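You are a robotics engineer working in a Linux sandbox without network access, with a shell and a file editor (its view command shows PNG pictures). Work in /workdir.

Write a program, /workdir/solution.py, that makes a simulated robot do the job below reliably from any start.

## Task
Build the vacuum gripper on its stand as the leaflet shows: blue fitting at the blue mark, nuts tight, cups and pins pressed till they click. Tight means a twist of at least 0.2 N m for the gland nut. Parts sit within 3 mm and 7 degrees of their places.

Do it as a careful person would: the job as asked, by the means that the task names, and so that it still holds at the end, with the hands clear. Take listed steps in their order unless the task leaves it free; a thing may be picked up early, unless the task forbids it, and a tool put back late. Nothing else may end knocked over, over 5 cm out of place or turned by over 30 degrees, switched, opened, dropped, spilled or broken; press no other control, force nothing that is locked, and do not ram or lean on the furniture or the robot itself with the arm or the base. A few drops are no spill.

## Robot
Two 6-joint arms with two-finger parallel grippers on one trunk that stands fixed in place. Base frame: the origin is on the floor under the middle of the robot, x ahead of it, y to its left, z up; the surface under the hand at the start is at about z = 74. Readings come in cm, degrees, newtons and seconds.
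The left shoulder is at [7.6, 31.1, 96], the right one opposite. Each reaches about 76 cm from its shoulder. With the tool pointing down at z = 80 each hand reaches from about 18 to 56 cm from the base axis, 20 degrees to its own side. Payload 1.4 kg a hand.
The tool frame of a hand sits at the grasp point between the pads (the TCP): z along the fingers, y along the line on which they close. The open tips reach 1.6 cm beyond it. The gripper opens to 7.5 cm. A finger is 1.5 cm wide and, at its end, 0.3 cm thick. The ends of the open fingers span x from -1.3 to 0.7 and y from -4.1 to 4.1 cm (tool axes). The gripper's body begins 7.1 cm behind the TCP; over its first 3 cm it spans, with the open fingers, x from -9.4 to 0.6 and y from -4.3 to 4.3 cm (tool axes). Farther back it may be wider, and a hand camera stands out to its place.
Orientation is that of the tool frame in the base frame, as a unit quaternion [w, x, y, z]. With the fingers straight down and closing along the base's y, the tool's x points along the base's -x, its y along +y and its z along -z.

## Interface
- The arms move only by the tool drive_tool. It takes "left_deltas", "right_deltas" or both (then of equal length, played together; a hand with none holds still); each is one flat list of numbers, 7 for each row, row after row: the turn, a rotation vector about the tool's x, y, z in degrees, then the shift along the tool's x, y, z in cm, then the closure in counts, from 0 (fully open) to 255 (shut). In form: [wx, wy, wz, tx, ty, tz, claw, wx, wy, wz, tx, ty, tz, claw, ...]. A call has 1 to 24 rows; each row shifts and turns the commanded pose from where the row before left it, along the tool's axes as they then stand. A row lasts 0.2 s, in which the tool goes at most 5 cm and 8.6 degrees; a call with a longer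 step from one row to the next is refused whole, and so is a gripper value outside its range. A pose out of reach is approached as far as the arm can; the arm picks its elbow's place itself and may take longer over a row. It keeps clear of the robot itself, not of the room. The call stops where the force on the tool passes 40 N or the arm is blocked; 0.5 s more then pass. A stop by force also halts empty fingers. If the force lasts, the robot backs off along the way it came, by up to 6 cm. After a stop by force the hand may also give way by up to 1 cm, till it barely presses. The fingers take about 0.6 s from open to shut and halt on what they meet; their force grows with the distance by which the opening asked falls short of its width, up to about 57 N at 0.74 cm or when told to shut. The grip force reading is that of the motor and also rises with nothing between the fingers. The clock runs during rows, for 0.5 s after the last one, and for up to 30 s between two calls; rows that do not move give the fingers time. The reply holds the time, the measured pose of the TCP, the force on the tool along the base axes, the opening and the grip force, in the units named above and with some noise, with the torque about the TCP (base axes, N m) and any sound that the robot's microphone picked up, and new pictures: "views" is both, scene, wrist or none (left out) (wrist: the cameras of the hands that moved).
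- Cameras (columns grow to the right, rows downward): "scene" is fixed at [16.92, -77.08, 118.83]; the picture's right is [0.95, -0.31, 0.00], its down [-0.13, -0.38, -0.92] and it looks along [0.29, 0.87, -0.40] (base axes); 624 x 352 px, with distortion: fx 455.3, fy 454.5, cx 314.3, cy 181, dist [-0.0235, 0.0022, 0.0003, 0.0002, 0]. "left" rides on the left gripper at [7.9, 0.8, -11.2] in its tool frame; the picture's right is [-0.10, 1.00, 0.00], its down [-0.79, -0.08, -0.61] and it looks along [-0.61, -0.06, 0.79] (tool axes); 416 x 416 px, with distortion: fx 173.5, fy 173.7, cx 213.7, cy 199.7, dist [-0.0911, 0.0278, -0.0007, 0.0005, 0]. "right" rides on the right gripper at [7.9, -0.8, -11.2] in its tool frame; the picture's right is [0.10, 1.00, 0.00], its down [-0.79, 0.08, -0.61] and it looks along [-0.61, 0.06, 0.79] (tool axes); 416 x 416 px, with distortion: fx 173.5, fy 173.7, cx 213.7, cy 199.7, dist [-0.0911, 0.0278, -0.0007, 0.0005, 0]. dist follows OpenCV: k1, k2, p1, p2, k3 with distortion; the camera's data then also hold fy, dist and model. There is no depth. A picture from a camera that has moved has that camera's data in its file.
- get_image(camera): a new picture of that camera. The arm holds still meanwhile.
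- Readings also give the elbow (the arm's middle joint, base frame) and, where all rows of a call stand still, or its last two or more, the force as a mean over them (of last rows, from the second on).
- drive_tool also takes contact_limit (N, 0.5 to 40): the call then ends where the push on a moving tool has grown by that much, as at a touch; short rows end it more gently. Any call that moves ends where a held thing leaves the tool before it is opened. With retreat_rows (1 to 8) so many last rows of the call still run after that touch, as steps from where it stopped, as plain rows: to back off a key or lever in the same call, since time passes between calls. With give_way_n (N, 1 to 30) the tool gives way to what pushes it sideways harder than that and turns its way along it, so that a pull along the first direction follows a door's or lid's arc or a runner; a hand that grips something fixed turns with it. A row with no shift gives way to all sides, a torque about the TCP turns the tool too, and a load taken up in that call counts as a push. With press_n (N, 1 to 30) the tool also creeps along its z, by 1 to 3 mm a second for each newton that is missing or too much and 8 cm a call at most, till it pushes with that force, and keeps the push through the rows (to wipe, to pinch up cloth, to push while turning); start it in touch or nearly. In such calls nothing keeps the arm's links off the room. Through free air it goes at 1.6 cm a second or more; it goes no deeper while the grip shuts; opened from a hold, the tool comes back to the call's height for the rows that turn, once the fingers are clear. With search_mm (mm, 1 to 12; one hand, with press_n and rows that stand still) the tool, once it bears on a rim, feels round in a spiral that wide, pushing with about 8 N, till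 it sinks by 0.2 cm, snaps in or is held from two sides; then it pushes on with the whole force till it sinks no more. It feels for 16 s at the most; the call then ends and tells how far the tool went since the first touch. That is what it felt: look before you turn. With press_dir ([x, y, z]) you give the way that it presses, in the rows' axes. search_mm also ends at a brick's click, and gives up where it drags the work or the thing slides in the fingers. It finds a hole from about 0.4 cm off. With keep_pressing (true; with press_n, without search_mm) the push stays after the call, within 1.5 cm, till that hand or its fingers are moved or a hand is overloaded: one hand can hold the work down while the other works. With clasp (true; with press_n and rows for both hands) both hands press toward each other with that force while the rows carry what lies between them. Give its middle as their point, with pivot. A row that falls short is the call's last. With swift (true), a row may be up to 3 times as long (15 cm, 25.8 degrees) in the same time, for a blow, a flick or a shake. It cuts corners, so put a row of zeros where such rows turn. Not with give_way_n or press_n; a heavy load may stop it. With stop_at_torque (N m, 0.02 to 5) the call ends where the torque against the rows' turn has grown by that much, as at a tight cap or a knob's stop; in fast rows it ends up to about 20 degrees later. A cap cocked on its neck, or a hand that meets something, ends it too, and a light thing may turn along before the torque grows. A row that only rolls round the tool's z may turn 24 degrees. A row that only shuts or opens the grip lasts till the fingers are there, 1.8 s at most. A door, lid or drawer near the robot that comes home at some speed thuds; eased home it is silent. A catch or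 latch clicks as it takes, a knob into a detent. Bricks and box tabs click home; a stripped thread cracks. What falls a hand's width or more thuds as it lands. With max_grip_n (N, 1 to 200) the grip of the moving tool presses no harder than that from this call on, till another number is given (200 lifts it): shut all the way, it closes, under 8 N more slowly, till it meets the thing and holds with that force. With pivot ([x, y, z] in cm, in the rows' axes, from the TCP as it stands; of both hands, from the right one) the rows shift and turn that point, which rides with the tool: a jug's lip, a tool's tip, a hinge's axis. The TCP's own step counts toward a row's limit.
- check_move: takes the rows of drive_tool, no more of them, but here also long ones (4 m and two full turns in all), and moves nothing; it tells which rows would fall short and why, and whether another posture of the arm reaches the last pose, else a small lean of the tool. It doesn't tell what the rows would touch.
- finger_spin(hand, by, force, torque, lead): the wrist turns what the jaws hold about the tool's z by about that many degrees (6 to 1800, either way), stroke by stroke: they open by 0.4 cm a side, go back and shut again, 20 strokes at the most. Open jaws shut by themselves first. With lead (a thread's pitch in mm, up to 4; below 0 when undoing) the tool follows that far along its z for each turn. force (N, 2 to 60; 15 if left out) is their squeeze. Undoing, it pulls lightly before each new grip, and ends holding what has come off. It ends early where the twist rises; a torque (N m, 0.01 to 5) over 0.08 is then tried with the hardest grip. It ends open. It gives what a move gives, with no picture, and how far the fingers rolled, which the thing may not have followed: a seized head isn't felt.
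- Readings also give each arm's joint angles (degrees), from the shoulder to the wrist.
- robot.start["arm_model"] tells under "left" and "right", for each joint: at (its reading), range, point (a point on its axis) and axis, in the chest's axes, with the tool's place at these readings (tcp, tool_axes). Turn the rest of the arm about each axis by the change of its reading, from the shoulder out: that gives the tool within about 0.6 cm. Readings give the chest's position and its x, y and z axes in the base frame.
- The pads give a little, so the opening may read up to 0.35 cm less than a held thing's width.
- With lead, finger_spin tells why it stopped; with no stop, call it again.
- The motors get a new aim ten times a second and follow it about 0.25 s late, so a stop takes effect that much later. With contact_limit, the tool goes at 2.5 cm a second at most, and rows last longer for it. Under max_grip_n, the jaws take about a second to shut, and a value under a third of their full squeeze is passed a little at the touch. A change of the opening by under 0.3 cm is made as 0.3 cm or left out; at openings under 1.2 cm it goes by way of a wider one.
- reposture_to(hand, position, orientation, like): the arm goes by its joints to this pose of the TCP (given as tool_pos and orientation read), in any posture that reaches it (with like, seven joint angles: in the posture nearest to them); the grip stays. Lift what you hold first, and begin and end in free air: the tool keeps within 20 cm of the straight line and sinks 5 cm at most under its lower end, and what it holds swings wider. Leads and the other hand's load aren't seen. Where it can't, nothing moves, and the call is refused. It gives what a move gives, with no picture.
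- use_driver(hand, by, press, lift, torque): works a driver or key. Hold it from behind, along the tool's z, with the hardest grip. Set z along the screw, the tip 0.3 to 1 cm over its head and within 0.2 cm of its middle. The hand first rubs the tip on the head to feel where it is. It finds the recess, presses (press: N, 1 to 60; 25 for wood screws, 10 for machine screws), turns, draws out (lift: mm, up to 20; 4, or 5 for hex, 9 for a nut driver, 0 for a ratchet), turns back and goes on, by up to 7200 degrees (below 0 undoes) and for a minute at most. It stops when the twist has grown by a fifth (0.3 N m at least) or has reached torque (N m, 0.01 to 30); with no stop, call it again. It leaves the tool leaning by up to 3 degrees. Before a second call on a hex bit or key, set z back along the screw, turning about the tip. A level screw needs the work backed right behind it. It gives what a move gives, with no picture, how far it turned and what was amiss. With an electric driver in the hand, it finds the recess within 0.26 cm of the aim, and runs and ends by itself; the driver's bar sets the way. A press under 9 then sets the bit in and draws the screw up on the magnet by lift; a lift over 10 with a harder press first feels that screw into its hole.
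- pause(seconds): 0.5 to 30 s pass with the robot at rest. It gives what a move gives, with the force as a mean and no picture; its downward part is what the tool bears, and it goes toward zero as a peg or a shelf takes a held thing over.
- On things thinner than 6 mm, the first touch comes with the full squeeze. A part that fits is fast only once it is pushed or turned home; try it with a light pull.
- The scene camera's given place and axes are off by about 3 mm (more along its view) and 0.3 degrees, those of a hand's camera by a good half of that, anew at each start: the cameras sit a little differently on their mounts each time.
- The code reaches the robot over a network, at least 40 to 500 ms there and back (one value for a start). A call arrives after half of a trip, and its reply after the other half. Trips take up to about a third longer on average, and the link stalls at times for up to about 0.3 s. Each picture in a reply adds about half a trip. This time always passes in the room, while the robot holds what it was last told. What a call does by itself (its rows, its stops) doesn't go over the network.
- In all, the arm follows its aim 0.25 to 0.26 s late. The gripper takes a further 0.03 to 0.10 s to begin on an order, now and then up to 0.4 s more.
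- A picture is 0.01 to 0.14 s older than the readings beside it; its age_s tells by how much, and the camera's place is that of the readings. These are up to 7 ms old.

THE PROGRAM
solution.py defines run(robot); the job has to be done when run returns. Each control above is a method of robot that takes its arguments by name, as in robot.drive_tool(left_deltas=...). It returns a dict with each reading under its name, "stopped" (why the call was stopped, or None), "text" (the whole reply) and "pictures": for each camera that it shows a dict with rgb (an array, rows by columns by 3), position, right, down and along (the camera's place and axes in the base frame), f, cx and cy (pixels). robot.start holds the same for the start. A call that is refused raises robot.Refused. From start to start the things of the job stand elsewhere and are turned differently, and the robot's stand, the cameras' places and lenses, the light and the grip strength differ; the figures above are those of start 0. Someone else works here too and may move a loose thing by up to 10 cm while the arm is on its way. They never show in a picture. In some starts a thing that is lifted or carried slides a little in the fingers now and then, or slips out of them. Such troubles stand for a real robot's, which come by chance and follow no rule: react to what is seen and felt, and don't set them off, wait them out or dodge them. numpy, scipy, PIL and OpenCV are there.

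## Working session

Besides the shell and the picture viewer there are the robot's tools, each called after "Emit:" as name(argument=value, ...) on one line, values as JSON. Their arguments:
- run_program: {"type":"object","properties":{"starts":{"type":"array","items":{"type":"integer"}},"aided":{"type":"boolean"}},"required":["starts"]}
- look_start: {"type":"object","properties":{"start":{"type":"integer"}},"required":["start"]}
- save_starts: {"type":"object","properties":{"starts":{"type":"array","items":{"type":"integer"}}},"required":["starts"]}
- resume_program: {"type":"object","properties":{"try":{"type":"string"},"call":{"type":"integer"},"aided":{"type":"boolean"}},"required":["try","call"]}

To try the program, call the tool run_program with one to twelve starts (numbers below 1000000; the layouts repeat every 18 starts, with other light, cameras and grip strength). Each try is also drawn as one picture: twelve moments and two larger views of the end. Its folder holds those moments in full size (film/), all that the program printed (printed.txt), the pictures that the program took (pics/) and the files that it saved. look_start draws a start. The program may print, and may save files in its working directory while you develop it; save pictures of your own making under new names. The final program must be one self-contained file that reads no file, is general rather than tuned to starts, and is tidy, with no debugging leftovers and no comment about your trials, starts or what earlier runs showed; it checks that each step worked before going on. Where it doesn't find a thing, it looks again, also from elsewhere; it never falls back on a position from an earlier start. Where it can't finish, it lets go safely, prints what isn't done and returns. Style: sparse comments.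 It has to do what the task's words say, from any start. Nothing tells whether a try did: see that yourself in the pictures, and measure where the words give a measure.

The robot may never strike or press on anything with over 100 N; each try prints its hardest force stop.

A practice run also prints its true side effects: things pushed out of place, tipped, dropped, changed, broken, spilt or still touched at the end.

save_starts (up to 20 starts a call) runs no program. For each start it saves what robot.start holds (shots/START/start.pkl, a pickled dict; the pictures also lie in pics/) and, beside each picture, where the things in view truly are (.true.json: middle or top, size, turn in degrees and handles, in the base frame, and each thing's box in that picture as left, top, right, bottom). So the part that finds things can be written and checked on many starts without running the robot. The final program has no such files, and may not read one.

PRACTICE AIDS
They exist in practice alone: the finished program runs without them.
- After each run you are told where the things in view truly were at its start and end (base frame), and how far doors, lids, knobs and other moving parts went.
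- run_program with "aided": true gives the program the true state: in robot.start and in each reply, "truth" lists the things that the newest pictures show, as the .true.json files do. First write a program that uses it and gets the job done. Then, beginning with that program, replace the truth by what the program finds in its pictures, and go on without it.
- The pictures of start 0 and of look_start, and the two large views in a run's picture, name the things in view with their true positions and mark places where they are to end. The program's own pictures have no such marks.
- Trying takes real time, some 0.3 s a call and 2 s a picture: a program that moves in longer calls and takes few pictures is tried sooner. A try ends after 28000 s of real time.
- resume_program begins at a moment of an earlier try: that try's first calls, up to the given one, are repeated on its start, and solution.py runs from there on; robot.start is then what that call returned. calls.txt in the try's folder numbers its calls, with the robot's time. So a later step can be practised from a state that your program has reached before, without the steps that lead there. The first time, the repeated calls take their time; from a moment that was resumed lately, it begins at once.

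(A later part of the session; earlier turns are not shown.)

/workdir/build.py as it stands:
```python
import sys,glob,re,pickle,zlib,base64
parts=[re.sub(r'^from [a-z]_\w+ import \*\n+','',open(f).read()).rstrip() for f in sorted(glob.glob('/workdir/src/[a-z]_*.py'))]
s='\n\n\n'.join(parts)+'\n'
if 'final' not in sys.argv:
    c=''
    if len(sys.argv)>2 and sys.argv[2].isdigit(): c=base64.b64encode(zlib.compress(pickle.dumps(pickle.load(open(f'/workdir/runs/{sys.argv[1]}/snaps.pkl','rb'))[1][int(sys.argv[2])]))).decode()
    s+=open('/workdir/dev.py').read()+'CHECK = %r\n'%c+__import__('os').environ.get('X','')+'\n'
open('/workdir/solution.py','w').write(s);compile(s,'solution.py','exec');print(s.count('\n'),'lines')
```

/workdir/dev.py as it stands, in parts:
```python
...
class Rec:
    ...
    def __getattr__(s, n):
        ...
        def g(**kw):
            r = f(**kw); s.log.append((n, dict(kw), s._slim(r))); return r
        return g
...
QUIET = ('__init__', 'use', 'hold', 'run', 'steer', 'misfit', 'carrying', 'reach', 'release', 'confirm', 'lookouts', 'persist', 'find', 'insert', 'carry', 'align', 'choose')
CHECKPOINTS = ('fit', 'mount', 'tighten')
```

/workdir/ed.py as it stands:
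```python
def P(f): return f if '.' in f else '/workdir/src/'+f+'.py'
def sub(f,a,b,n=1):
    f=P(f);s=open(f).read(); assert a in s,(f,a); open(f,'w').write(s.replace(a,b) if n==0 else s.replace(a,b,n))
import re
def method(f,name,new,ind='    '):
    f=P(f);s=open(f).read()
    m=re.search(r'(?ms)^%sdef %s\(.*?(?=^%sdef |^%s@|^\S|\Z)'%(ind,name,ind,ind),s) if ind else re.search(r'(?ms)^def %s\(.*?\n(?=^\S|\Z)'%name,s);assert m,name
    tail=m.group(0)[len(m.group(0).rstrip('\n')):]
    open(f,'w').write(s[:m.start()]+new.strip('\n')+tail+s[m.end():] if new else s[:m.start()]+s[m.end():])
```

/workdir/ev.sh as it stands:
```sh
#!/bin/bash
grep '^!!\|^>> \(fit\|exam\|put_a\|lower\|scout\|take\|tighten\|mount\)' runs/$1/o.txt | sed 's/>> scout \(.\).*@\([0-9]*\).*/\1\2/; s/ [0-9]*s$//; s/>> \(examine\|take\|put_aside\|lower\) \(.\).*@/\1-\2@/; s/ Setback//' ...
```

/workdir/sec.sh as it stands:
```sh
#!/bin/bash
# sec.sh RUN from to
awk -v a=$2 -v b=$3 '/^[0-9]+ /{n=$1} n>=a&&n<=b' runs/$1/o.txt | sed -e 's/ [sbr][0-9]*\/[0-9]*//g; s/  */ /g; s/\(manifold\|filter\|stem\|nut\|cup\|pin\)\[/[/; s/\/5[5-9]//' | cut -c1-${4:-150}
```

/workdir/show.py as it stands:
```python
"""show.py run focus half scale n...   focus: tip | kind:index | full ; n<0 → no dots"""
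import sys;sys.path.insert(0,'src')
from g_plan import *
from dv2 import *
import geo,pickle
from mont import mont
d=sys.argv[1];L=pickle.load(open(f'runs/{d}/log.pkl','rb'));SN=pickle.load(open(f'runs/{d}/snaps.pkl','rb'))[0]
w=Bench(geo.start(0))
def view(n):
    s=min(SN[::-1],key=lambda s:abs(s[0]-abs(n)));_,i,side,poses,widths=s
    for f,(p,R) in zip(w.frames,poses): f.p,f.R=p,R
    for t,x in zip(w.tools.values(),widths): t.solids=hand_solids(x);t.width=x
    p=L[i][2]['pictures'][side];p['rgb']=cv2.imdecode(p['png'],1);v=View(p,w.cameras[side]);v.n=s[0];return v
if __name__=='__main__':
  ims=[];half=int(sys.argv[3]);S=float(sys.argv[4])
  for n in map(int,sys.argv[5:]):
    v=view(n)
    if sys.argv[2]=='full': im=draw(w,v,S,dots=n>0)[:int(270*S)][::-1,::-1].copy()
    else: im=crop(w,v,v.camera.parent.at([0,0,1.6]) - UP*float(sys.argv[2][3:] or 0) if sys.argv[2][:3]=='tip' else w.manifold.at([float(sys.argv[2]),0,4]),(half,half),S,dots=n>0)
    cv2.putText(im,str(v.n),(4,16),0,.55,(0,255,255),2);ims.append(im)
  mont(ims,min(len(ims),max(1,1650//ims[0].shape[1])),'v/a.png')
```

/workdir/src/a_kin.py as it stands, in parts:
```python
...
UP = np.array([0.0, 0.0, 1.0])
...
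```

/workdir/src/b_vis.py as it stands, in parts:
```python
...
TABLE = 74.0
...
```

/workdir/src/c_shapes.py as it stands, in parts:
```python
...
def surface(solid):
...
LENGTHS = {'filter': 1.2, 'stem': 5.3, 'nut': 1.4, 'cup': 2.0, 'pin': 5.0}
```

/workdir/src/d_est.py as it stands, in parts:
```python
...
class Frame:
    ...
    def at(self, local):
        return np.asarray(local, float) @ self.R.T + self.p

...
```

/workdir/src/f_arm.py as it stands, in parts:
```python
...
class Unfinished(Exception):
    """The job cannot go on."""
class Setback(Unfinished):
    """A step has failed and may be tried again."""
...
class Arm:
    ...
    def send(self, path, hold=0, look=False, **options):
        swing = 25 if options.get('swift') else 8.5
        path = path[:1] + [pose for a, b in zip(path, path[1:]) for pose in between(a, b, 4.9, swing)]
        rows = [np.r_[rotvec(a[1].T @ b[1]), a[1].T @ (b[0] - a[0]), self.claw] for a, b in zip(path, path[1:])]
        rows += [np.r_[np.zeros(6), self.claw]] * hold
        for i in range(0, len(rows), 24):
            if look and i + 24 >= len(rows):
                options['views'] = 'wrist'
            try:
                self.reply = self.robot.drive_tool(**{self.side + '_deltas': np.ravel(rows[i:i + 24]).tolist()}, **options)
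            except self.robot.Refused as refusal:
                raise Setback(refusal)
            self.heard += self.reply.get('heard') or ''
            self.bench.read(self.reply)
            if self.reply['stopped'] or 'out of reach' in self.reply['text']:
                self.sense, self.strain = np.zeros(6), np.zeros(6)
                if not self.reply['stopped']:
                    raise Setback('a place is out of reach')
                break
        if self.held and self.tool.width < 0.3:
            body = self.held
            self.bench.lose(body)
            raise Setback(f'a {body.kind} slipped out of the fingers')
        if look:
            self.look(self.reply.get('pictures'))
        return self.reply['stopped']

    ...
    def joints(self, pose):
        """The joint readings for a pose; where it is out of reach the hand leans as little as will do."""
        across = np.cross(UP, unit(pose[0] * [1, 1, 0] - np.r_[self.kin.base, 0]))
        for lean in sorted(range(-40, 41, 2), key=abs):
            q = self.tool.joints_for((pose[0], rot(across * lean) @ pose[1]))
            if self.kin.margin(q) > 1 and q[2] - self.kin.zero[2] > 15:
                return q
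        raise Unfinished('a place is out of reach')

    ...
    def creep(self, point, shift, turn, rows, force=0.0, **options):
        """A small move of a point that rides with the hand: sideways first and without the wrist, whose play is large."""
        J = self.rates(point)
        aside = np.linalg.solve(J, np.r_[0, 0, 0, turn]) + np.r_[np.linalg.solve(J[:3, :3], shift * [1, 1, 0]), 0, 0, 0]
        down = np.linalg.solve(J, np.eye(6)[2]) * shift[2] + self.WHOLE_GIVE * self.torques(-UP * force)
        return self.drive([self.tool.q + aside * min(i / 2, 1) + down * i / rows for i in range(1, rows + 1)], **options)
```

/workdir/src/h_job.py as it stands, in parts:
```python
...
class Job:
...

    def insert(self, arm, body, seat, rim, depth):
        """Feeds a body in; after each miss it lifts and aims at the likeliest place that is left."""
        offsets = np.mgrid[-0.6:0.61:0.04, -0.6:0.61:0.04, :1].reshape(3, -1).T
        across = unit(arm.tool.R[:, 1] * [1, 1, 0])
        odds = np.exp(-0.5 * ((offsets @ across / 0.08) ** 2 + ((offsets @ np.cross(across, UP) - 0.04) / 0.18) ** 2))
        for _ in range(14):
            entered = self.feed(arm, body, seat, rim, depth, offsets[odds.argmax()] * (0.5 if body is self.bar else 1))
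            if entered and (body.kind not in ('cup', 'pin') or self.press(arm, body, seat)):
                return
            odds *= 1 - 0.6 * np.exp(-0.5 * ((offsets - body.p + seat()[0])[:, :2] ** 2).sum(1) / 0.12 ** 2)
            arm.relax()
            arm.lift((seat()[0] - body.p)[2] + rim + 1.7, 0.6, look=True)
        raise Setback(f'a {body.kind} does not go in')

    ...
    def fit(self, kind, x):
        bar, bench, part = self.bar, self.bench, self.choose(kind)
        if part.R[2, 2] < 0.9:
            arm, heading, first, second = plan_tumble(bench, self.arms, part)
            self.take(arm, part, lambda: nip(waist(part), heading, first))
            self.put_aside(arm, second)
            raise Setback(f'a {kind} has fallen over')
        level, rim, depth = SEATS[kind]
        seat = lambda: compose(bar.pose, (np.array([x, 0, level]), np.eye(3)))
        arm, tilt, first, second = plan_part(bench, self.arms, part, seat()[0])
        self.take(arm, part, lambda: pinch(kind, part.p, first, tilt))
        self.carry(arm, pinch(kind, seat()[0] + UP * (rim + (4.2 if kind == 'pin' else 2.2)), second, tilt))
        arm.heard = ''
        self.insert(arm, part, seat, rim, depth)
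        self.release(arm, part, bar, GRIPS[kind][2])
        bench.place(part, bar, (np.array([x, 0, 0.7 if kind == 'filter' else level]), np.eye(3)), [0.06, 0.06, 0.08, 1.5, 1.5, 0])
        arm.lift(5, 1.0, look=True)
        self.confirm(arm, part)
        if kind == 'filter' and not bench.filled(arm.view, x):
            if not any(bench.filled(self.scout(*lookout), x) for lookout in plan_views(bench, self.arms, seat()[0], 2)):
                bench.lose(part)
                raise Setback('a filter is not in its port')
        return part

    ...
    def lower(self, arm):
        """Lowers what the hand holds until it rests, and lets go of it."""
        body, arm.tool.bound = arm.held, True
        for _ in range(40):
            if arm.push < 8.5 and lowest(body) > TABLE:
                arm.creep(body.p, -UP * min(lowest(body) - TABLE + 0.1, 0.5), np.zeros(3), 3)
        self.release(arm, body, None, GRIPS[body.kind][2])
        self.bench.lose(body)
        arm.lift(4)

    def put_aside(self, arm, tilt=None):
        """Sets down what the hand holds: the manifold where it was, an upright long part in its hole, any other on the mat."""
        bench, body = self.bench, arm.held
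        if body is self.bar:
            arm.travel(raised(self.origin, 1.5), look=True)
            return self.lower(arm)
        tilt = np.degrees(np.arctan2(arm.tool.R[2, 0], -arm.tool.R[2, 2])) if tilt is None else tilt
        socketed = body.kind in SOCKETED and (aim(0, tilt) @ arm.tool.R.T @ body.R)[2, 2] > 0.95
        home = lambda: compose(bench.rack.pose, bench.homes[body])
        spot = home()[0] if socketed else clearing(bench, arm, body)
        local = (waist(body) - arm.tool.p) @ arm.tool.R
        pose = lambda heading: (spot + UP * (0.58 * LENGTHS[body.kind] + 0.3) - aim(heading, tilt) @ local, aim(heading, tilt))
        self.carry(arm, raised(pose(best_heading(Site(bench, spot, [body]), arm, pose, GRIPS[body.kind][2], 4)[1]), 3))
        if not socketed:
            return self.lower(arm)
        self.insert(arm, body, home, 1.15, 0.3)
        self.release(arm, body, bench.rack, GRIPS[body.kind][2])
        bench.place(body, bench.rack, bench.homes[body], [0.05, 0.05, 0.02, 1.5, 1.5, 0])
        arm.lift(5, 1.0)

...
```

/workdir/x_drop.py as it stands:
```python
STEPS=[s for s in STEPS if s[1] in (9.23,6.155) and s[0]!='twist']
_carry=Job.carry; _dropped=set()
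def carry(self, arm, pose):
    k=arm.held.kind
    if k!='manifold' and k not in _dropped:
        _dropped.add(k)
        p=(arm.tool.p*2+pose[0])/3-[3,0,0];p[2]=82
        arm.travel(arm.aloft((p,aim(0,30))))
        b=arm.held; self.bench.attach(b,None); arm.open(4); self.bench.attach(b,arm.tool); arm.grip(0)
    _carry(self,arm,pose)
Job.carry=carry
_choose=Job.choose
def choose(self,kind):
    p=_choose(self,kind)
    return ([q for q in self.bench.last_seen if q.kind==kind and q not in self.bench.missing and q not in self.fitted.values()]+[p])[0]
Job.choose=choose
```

```bash
cd /workdir && export OMP_NUM_THREADS=1; ./sec.sh 021_start0 46 62 | grep -v '^>>'; ./sec.sh 021_start0 104 128| grep -v '^>>';  python show.py 021_start0 tip 50 4 45 50 52 62 103 108 110 112
```

```text
46 l 4r [49.54 16.57 76.77] F[-4 -0 3] T0.04 w2.58/0 ~[-.1 .2 .0]y18 t90
 look [-.03 -.11 -.01] m86/127 [-14.81 2.98 -2.09][55.0 15.9]80/29
47 l 3r [49.72 16.48 76.13] F[-0 0 2] T0.05 w2.58/0 ~[-.1 .2 .0]y18 t90
48 l 3r [49.78 16.47 75.87] F[-1 -0 2] T0.04 w2.58/0 ~[-.1 .2 .0]y18 t90
49 l 2r [49.74 16.46 75.81] F[1 -0 3] T0.04 w0.79 ~[-.1 .3 .0]y10 t92
50 l 5r [-14.99 2.82 1.13][56.0 12.2] F[0 -0 -4] T0.08 w0.79 ~[-.1 .2 .0]y9 t93
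 look [.05 .00 -.02] m89/129 [-14.99 2.87 1.11][56.0 12.2]88/9
51 l 24r [-11.59 -13.79 1.43][-9.1 -56.6] F[0 -0 3] T0.03 w0.79 ~[-.0 .2 .1]y-102 t93
52 l 1r [-11.47 -13.56 1.38][-9.1 -56.6] F[-0 1 3] T0.01 w0.79 ~[-.1 .2 .1]y-102 t93
 look [-.01 -.04 .03] [-11.42 -13.57 1.41][-9.2 -56.5]92/9
53 l 3r [-11.40 -13.55 .98][-9.2 -56.5] F[-1 1 3] T0.03 w0.79 ~[-.1 .2 .1]y-102 t93
54 l 3r [-11.41 -13.57 .49][-9.2 -56.5] F[-1 1 2] T0.00 w0.79 ~[-.1 .2 .1]y-102 t93
55 l 3r [-11.36 -13.47 .01][-9.2 -56.5] F[-0 1 3] T0.01 w0.79 ~[-.1 .1 .0]y-102 t93
56 l 3r [-11.38 -13.50 -.57][-9.2 -56.6] F[-2 1 2] T0.01 w0.79 ~[-.1 .2 .0]y-102 t93
57 l 3r [-11.35 -13.47 -1.04][-9.2 -56.5] F[1 1 2] T0.01 w0.79 ~[-.1 .2 -.0]y-102 t93
58 l 3r [-11.36 -13.48 -1.57][-9.2 -56.5] F[-0 1 3] T-0.01 w0.79 ~[-.1 .3 .0]y-102 t93
59 l 3r [-11.32 -13.45 -2.09][-9.3 -56.5] F[-1 1 4] T0.00 w0.79 ~[-.1 .2 .0]y-102 t93
60 l 3r [-11.35 -13.49 -2.21][-9.3 -56.5] F[-1 1 5] T-0.03 w0.79 ~[-.1 .3 .1]y-102 t93
61 l 1r [32.23 13.84 75.73] F[-1 2 4] T0.02 w1.99/0 ~[-.4 .3 .1]y-99 t90
62 l 3r [32.17 13.89 79.58] F[0 0 -3] T0.06 w1.99/0 
!! fit Setback a filter has fallen over @62
104 l 4r [43.01 19.33 76.74] F[-0 -1 4] T0.06 w2.35/0 
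 look [-.08 -.07 -.03] m58/64 [-16.48 .29 -1.96][-7.9 -56.8]92/31
105 l 3r [43.17 19.37 76.20] F[-3 0 5] T0.06 w2.35/0 
106 l 3r [43.17 19.32 75.83] F[-1 0 5] T0.07 w2.35/0 
107 l 2r [43.18 19.33 75.79] F[-2 0 4] T0.00 w1.05 
108 l 5r [-16.39 .25 1.53][-8.4 -56.7] F[0 -1 -5] T0.03 w1.05 
 look [.05 .00 .01] m63/69 [-16.40 .30 1.52][-8.2 -56.7]98/16
109 l 24r [-28.80 3.03 6.27][.3 -.7] F[-7 -3 1] T-0.07 w1.05 
110 l 5r [-28.77 3.19 1.37][-.4 -.6] F[-1 -1 2] T-0.01 w1.05 
 look [.04 .03 .06] m90/20 [-28.79 3.24 1.42][-.4 -.7]86/16
111 l 3r [-28.70 3.13 .31][-.7 -.0] F[-0 -0 4] T0.01 w1.05 
112 l 3r [-28.67 3.14 .05][-.6 .0] F[-6 -2 3] T-0.03 w1.05 
 look [.04 .07 .02] [-28.75 3.18 .07][-.6 -.0]97/15
113 l 3r [-28.75 3.24 -.32][-.5 -.2] F[-0 -0 2] T-0.03 w1.05 
114 l 3r [-28.71 3.17 -.55][-.5 -.2] F[-1 -1 3] T-0.08 w1.05 
115 l 7r [-28.59 3.15 -1.08][-.6 -.1] F[-6 -3 3] T-0.03 w1.05 
116 l 3r [-28.57 3.18 -1.59][-.7 -.1] F[-4 -2 2] T-0.04 w1.05 
117 l 3r [-28.56 3.18 -1.96][-.6 -.2] F[-2 -1 4] T-0.01 w1.05 
 look [.01 .01 .00] [-28.57 3.20 -1.96][-.7 -.4]75/15
119 l 2r [-28.56 3.19 -1.97][-.7 -.3] F[-2 -1 3] T0.00 w1.05 
120 l 3r [-28.38 3.17 -2.02][-1.5 -.5] F[2 3 6] T-0.08 w1.05 
121 l 3r [-28.36 3.12 -2.07][-1.7 -.3] F[-6 -1 9] T-0.06 w1.05 
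122 l 3r [-28.34 3.11 -2.11][-2.4 -.3] F[2 6 10] T-0.06 w1.05 
123 l 3r [-28.26 3.09 -2.12][-3.0 -.2] F[-4 3 13] T0.03 w1.05 
124 l 3r [-28.27 3.08 -2.13][-3.6 -.1] F[2 7 15] T-0.04 w1.05 
125 l 3r [-28.25 3.04 -2.16][-4.2 .2] F[0 4 18] T-0.10 w1.05 
126 l 3r [-28.21 3.03 -2.17][-4.9 .2] F[-3 5 20] T-0.04 w1.05 
127 l 3r [-28.18 2.98 -2.16][-5.7 .4] F[-0 5 23] T-0.05 w1.05 
128 l 3r [-28.17 2.89 -2.17][-5.8 .9] F[-3 2 28] T0.34 w1.05 
```

View /workdir/v/a.png

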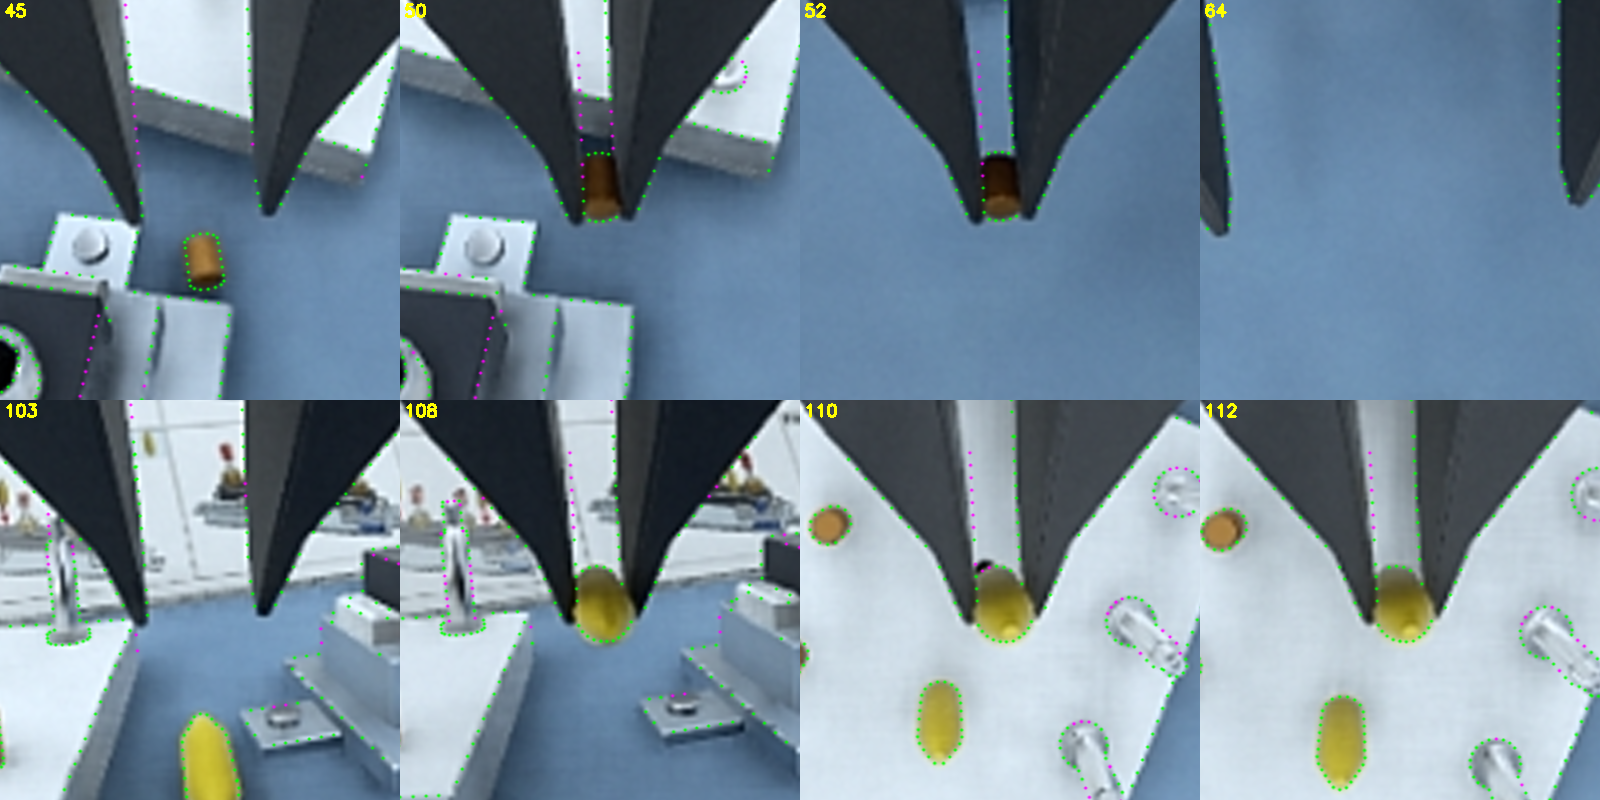

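```bash
cd /workdir && export OMP_NUM_THREADS=1; cat > e1.py <<'E'
from ed import *
sub('f_arm',"raise Unfinished('a place is out of reach')","raise Setback('a place is out of reach')")
sub('h_job',"def insert(self, arm, body, seat, rim, depth):","def insert(self, arm, body, seat, rim, depth, snaps=False):")
sub('h_job',"(body.kind not in ('cup', 'pin') or self.press","(not snaps or self.press")
sub('h_job',"self.insert(arm, part, seat, rim, depth)","self.insert(arm, part, seat, rim, depth, kind in ('cup', 'pin'))")
sub('h_job',"(0.58 * LENGTHS[body.kind] + 0.3) - aim","(0.58 * LENGTHS[body.kind] + 1.3) - aim")
sub('h_job',"GRIPS[body.kind][2], 4)[1]), 3))","GRIPS[body.kind][2], 2)[1]), 2))")
sub('dev.py',"            r = f(**kw); s.log","            assert len(s.log) < LIMIT, 'call limit'\n            r = f(**kw); s.log")
sub('dev.py',"CHECKPOINTS = ","LIMIT = 1300\nCHECKPOINTS = ")
E
python e1.py; cat >> x_drop.py <<'E'
LIMIT=330
_pt=plan_tumble
def plan_tumble(*a):
    r=_pt(*a);print('tumble',a[2].kind,r[0].side,r[1:]);return r
E
X="$(cat x_drop.py)
_dropped.add('filter')
_init=Job.run
def _r(self):
    for b in self.bench.missing: self.bench.last_seen[b]=np.array([32,14,75.])
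    _init(self)
Job.run=_r" python build.py 021_start0 63
```

```text
1750 lines
```

Emit:
resume_program(try="021_start0", call=63, aided=true)

```text
start 0: the program ran to its end; ended at 787 s after 329 calls; force stops 0; side effects: gr nut is still touched; picture: runs/022_start0/film.png
truly, at the start (base frame, cm): gripper manifold middle [31.5, 8.1, 75.5], turned 91.0 degrees; bronze filter middle [46.4, 35.9, 76.4], turned -102.0 degrees; cup stem middle [55.2, 34.0, 77.3], turned -102.0 degrees; bronze filter middle [45.5, 32.0, 76.4], turned -102.0 degrees; cup stem middle [54.3, 30.1, 77.3], turned -102.0 degrees; bronze filter middle [44.7, 28.1, 76.4], turned -102.0 degrees; cup stem middle [53.5, 26.2, 77.3], turned -102.0 degrees; bronze filter middle [43.8, 24.2, 76.4], turned -102.0 degrees; cup stem middle [52.6, 22.3, 77.3], turned -102.0 degrees; gland nut middle [44.3, -16.4, 75.5], turned -104.0 degrees; suction cup middle [49.9, -17.8, 75.8], turned -104.0 degrees; gland nut middle [43.1, -21.0, 75.5], turned -104.0 degrees; suction cup middle [48.7, -22.5, 75.8], turned -104.0 degrees; gland nut middle [41.9, -25.7, 75.5], turned -104.0 degrees; suction cup middle [47.6, -27.1, 75.8], turned -104.0 degrees; gland nut middle [40.8, -30.3, 75.5], turned -104.0 degrees
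truly, at the end (base frame, cm): gripper manifold middle [46.0, 2.5, 78.1], turned -90.0 degrees; cup stem middle [46.9, -6.8, 81.1], turned 100.0 degrees; bronze filter middle [45.7, 31.9, 76.4], turned -103.0 degrees; cup stem middle [54.4, 29.9, 77.3], turned -103.0 degrees; bronze filter middle [44.8, 28.0, 76.4], turned -103.0 degrees; cup stem middle [53.5, 26.0, 77.3], turned -103.0 degrees; bronze filter middle [43.8, 24.1, 76.4], turned -103.0 degrees; cup stem middle [52.6, 22.1, 77.3], turned -103.0 degrees; gland nut middle [46.8, -6.8, 86.3], turned -103.0 degrees; suction cup middle [50.1, -17.6, 75.8], turned -104.0 degrees; gland nut middle [43.3, -20.9, 75.5], turned -104.0 degrees; suction cup middle [49.0, -22.3, 75.8], turned -104.0 degrees; gland nut middle [42.1, -25.5, 75.5], turned -104.0 degrees; suction cup middle [47.8, -26.9, 75.8], turned -104.0 degrees; gland nut middle [40.9, -30.2, 75.5], turned -104.0 degrees; suction cup middle [46.6, -31.6, 75.8], turned -104.0 degrees
tumble filter right [np.float64(169.92361387442168), -25, 50]
tumble filter right [np.float64(49.911035707172566), -20, 50]
tumble stem left [np.float64(-26.53949967243068), 40, -45]
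tumble stem left [np.float64(-59.9745775492263), 45, -45]

  File "solution.py", line 1438, in insert
    entered = self.feed(arm, body, seat, rim, depth, offsets[odds.argmax()] * (0.5 if body is self.bar else 1))
  File "solution.py", line 1704, in g
    try: return f(j, *a, **k)
                ~^^^^^^^^^^^^
  File "solution.py", line 1416, in feed
    self.align(arm, body, target)
    ~~~~~~~~~~^^^^^^^^^^^^^^^^^^^
  File "solution.py", line 1406, in align
    self.steer(arm, body, raised(rim(), 0.75), 0.7, look=True)
    ~~~~~~~~~~^^^^^^^^^^^^^^^^^^^^^^^^^^^^^^^^^^^^^^^^^^^^^^^^
  File "solution.py", line 1369, in steer
    arm.creep(body.p, shift, turn * gain * (not arm.tool.bound), rows, **options)
    ~~~~~~~~~^^^^^^^^^^^^^^^^^^^^^^^^^^^^^^^^^^^^^^^^^^^^^^^^^^^^^^^^^^^^^^^^^^^^
  File "solution.py", line 1058, in creep
    return self.drive([self.tool.q + aside * min(i / 2, 1) + down * i / rows for i in range(1, rows + 1)], **options)
           ~~~~~~~~~~^^^^^^^^^^^^^^^^^^^^^^^^^^^^^^^^^^^^^^^^^^^^^^^^^^^^^^^^^^^^^^^^^^^^^^^^^^^^^^^^^^^^^^^^^^^^^^^^
  File "solution.py", line 986, in drive
    stopped = self.send(path, **options)
  File "solution.py", line 953, in send
    self.reply = self.robot.drive_tool(**{self.side + '_deltas': np.ravel(rows[i:i + 24]).tolist()}, **options)
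                 ~~~~~~~~~~~~~~~~~~~~~^^^^^^^^^^^^^^^^^^^^^^^^^^^^^^^^^^^^^^^^^^^^^^^^^^^^^^^^^^^^^^^^^^^^^^^^^
  File "solution.py", line 1650, in g
    assert len(s.log) < LIMIT, 'call limit'
           ^^^^^^^^^^^^^^^^^^
AssertionError: call limit
```

```bash
cd /workdir; ./ev.sh 022_start0;  grep -o '![a-z]*\[.*' runs/022_start0/o.txt | uniq -c
```

```text
fit filter 9.23 @63 l63 examine-f@64 l64 l65 !! found filter [32.5 14.2 74.5] [-.98 .17 -.00] @66 ~[-.0 .2 .0]y-99 t90 take-r@66 put_aside-r@75 lower-r@77 !! fit a filter has fallen over @88 
fit filter 9.23 @89 r89 examine-f@90 r90 r91 !! found filter [32.7 -14.1 74.5] [.64 .77 .00] @92 ~[-.1 .3 .0]y-40 t90 take-r@92 put_aside-r@99 lower-r@100 !! fit a filter has fallen over @112 
fit filter 9.23 @113 r113 examine-f@114 r114 r115 !! found filter [32.9 -13.5 74.6] [.00 -.00 1.00] @116 ~[-.1 .2 .0]y45 t180 take-r@116 
fit stem 9.23 @132 take-l@132 !! fit a stem slipped out of the fingers @143 
fit stem 9.23 @146 l146 examine-s@147 l147 l148 l149 l150 !! found stem [48.2 19.1 74.6] [-.89 .45 -.09] @152 ~[-.0 .3 .0]y66 t96 take-l@152 put_aside-l@160 !! put_aside a stem does not go in @303 put_aside-l@304 lower-l@306 
fit stem 9.23 @323 l323 examine-s@324 l324 l325 !! found stem [33.2 13.2 74.6] [-.50 .86 -.09] @326 ~[-.1 .2 .0]y53 t96 take-l@326 put_aside-l@333 !! fit a stem has fallen over @345 
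fit stem 9.23 @346 take-l@346 
fit nut 9.23 @363 take-r@363 !! fit a nut slipped out of the fingers @374 
fit nut 9.23 @377 r377 examine-n@378 r378 r380 !! found nut [49.1 -14.5 74.7] [-.00 -.00 1.00] @382 ~[-.1 .0 .5]y-136 t26 take-r@382 !! feed AssertionError call limit @392 
      3 !filter[32.7 14.2 74.5]y-99 t90
      1 !filter[33.0 -14.0 74.5]y-40 t90
      4 !stem[48.5 19.1 74.6]y66 t96
      3 !nut[49.1 -14.4 75.2]y-136 t26
```

```bash
cd /workdir && export OMP_NUM_THREADS=1; ./sec.sh 022_start0 74 77 | grep -v '^>>'; ./sec.sh 022_start0 84 88 | grep -v '^>>'; ./sec.sh 022_start0 158 172| grep -v '^>>';  python show.py 022_start0 tip 50 4 156 160 162 164 170 333 335 337
```

```text
74 r 2r [32.26 14.29 75.86] F[-1 -7 2] T0.03 w0.79 
75 r 5r [-11.47 -13.53 .99][-10.1 -56.4] F[-0 0 -4] T-0.05 w0.79 ~[.0 .2 -.0]y78 t90
 look [.07 -.11 -.06] [-11.37 -13.52 .94][-10.2 -56.4]93/10
76 r 24r [14.96 -12.51 6.14][-20.8 2.6] F[3 2 -1] T-0.02 w0.79 ~[-.1 .3 .1]y-112 t22
77 r 7r [16.43 -14.56 .73][-12.3 6.8] F[0 -0 4] T0.03 w0.79 ~[-.1 .4 .0]y-116 t15
 look [.11 -.08 -.01] m60/32 [16.52 -14.44 .74][-12.3 6.8]97/9
84 r 3r [16.17 -13.73 -2.15][-11.4 5.4] F[-2 -2 7] T0.00 w0.79 ~[-.1 .2 -.1]y-116 t13
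85 r 3r [15.78 -13.20 -2.09][-10.2 3.8] F[-2 -1 10] T-0.01 w0.79 ~[-.1 .1 -.1]y-116 t12
86 r 2r [15.75 -13.17 -2.08][-10.1 3.8] F[-1 0 -5] T-0.01 w0.79 ~[-.2 .3 -.1]y-116 t11
87 r 1r [32.79 -14.42 75.58] F[1 1 -1] T0.00 w1.99/0 ~[.7 -.5 -.7]y-40 t90
88 r 3r [33.27 -14.32 79.81] F[-1 1 -4] T-0.09 w1.99/0 
!! fit Setback a filter has fallen over @88
158 l 3r [47.60 19.22 75.93] F[-5 -2 11] T-0.01 w2.82/0 ~[-.0 .3 .0]y66 t96
159 l 2r [47.56 19.00 75.96] F[-3 -1 8] T-0.06 w0.65 ~[.5 -.0 .0]y77 t95
160 l 5r [-15.73 3.36 .95][-25.0 -51.5] F[-0 -0 -4] T0.02 w0.65 ~[-.1 .2 -.2]y72 t93
 look [.00 .06 -.03] m51/66 [-15.80 3.37 .91][-24.9 -51.5]64/5
161 l 24r [-29.09 7.94 6.60][16.5 -12.8] F[-8 -4 0] T-0.05 w0.66 ~[-.0 .2 -.0]y114 t22
162 l 8r [-32.14 8.62 1.87][8.7 1.1] F[1 -0 2] T0.03 w0.66 ~[.0 .2 .1]y126 t9
 look [-.02 -.05 .05] [-32.07 8.59 1.93][8.6 1.0]60/4
163 l 4r [-31.51 8.17 .33][.2 .6] F[-7 -6 3] T0.04 w0.66 ~[.1 .3 -.0]y125 t0
164 l 3r [-31.57 8.55 .17][.2 -.7] F[2 0 1] T-0.01 w0.66 ~[-.1 .3 -.1]y125 t1
 look [.03 .02 -.00] m87/18 [-31.59 8.58 .17][.4 -.8]62/4
165 l 3r [-31.58 8.50 -.18][.4 -.6] F[-8 -6 3] T0.01 w0.66 ~[.0 .2 -.0]y125 t1
166 l 7r [-31.59 8.53 -.64][.3 -.6] F[-8 -5 4] T0.02 w0.66 ~[.0 .2 -.0]y125 t1
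167 l 7r [-31.54 8.51 -.87][-.4 -.9] F[-7 -6 4] T0.02 w0.66 ~[-.1 .2 -.0]y125 t1
168 l 7r [-31.43 8.52 -.96][-1.3 -1.0] F[-2 -1 5] T0.01 w0.66 ~[-.1 .2 .1]y126 t2
169 l 3r [-31.47 8.53 -.92][-1.5 -1.1] F[-7 -3 12] T0.13 w0.65 ~[-.1 .2 .0]y126 t2
 look [-.06 .10 -.02] [-31.57 8.48 -.94][-1.5 -1.1]70/4
171 l 3r [-31.59 8.59 -.79][-1.8 -1.3] F[-5 -3 1] T-0.05 w0.66 ~[-.1 .2 .0]y126 t2
172 l 4r [-31.50 8.40 .79][-2.1 -.7] F[5 3 -4] T-0.07 w0.66 ~[-.0 .2 -.1]y126 t2
 look [.01 .05 -.05] m88/30 [-31.55 8.42 .73][-2.0 -.9]62/4
```

View /workdir/v/a.png

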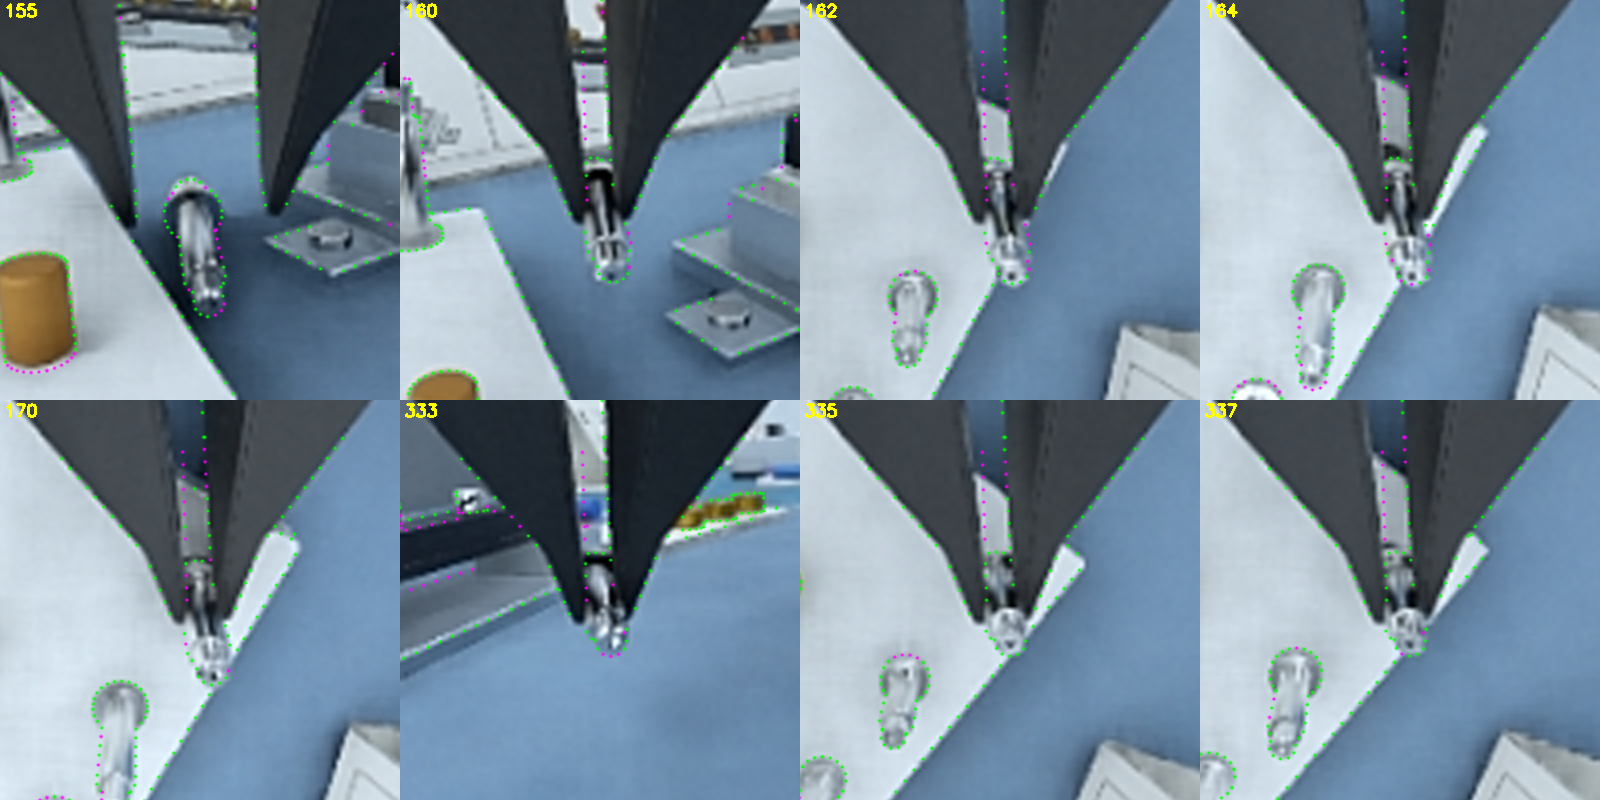

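```bash
cd /workdir && export OMP_NUM_THREADS=1; cat > e1.py <<'E'
from ed import *
method('g_plan','lowest','''
def lowest(bodies):
    return min(b.at(surface(s) if isinstance(s, Cone) else s.points)[:, 2].min() for b in bodies for s in b.solids)
''',ind='')
sub('h_job','''            if arm.push < 8.5 and lowest(body) > TABLE:
                arm.creep(body.p, -UP * min(lowest(body) - TABLE + 0.1, 0.5), np.zeros(3), 3)''','''            gap = lowest([body, arm.tool]) - TABLE
            if arm.push < 8 and gap > 0.1:
                arm.creep(body.p, -UP * min(gap, 0.5), np.zeros(3), 3)''')
E
python e1.py; python build.py; cp -r src old/src_023; du -sh runs; df -h . | tail -1
```

```text
1726 lines
3.0G	runs
/dev/vda        252G  4.4G   77G   6% /
```

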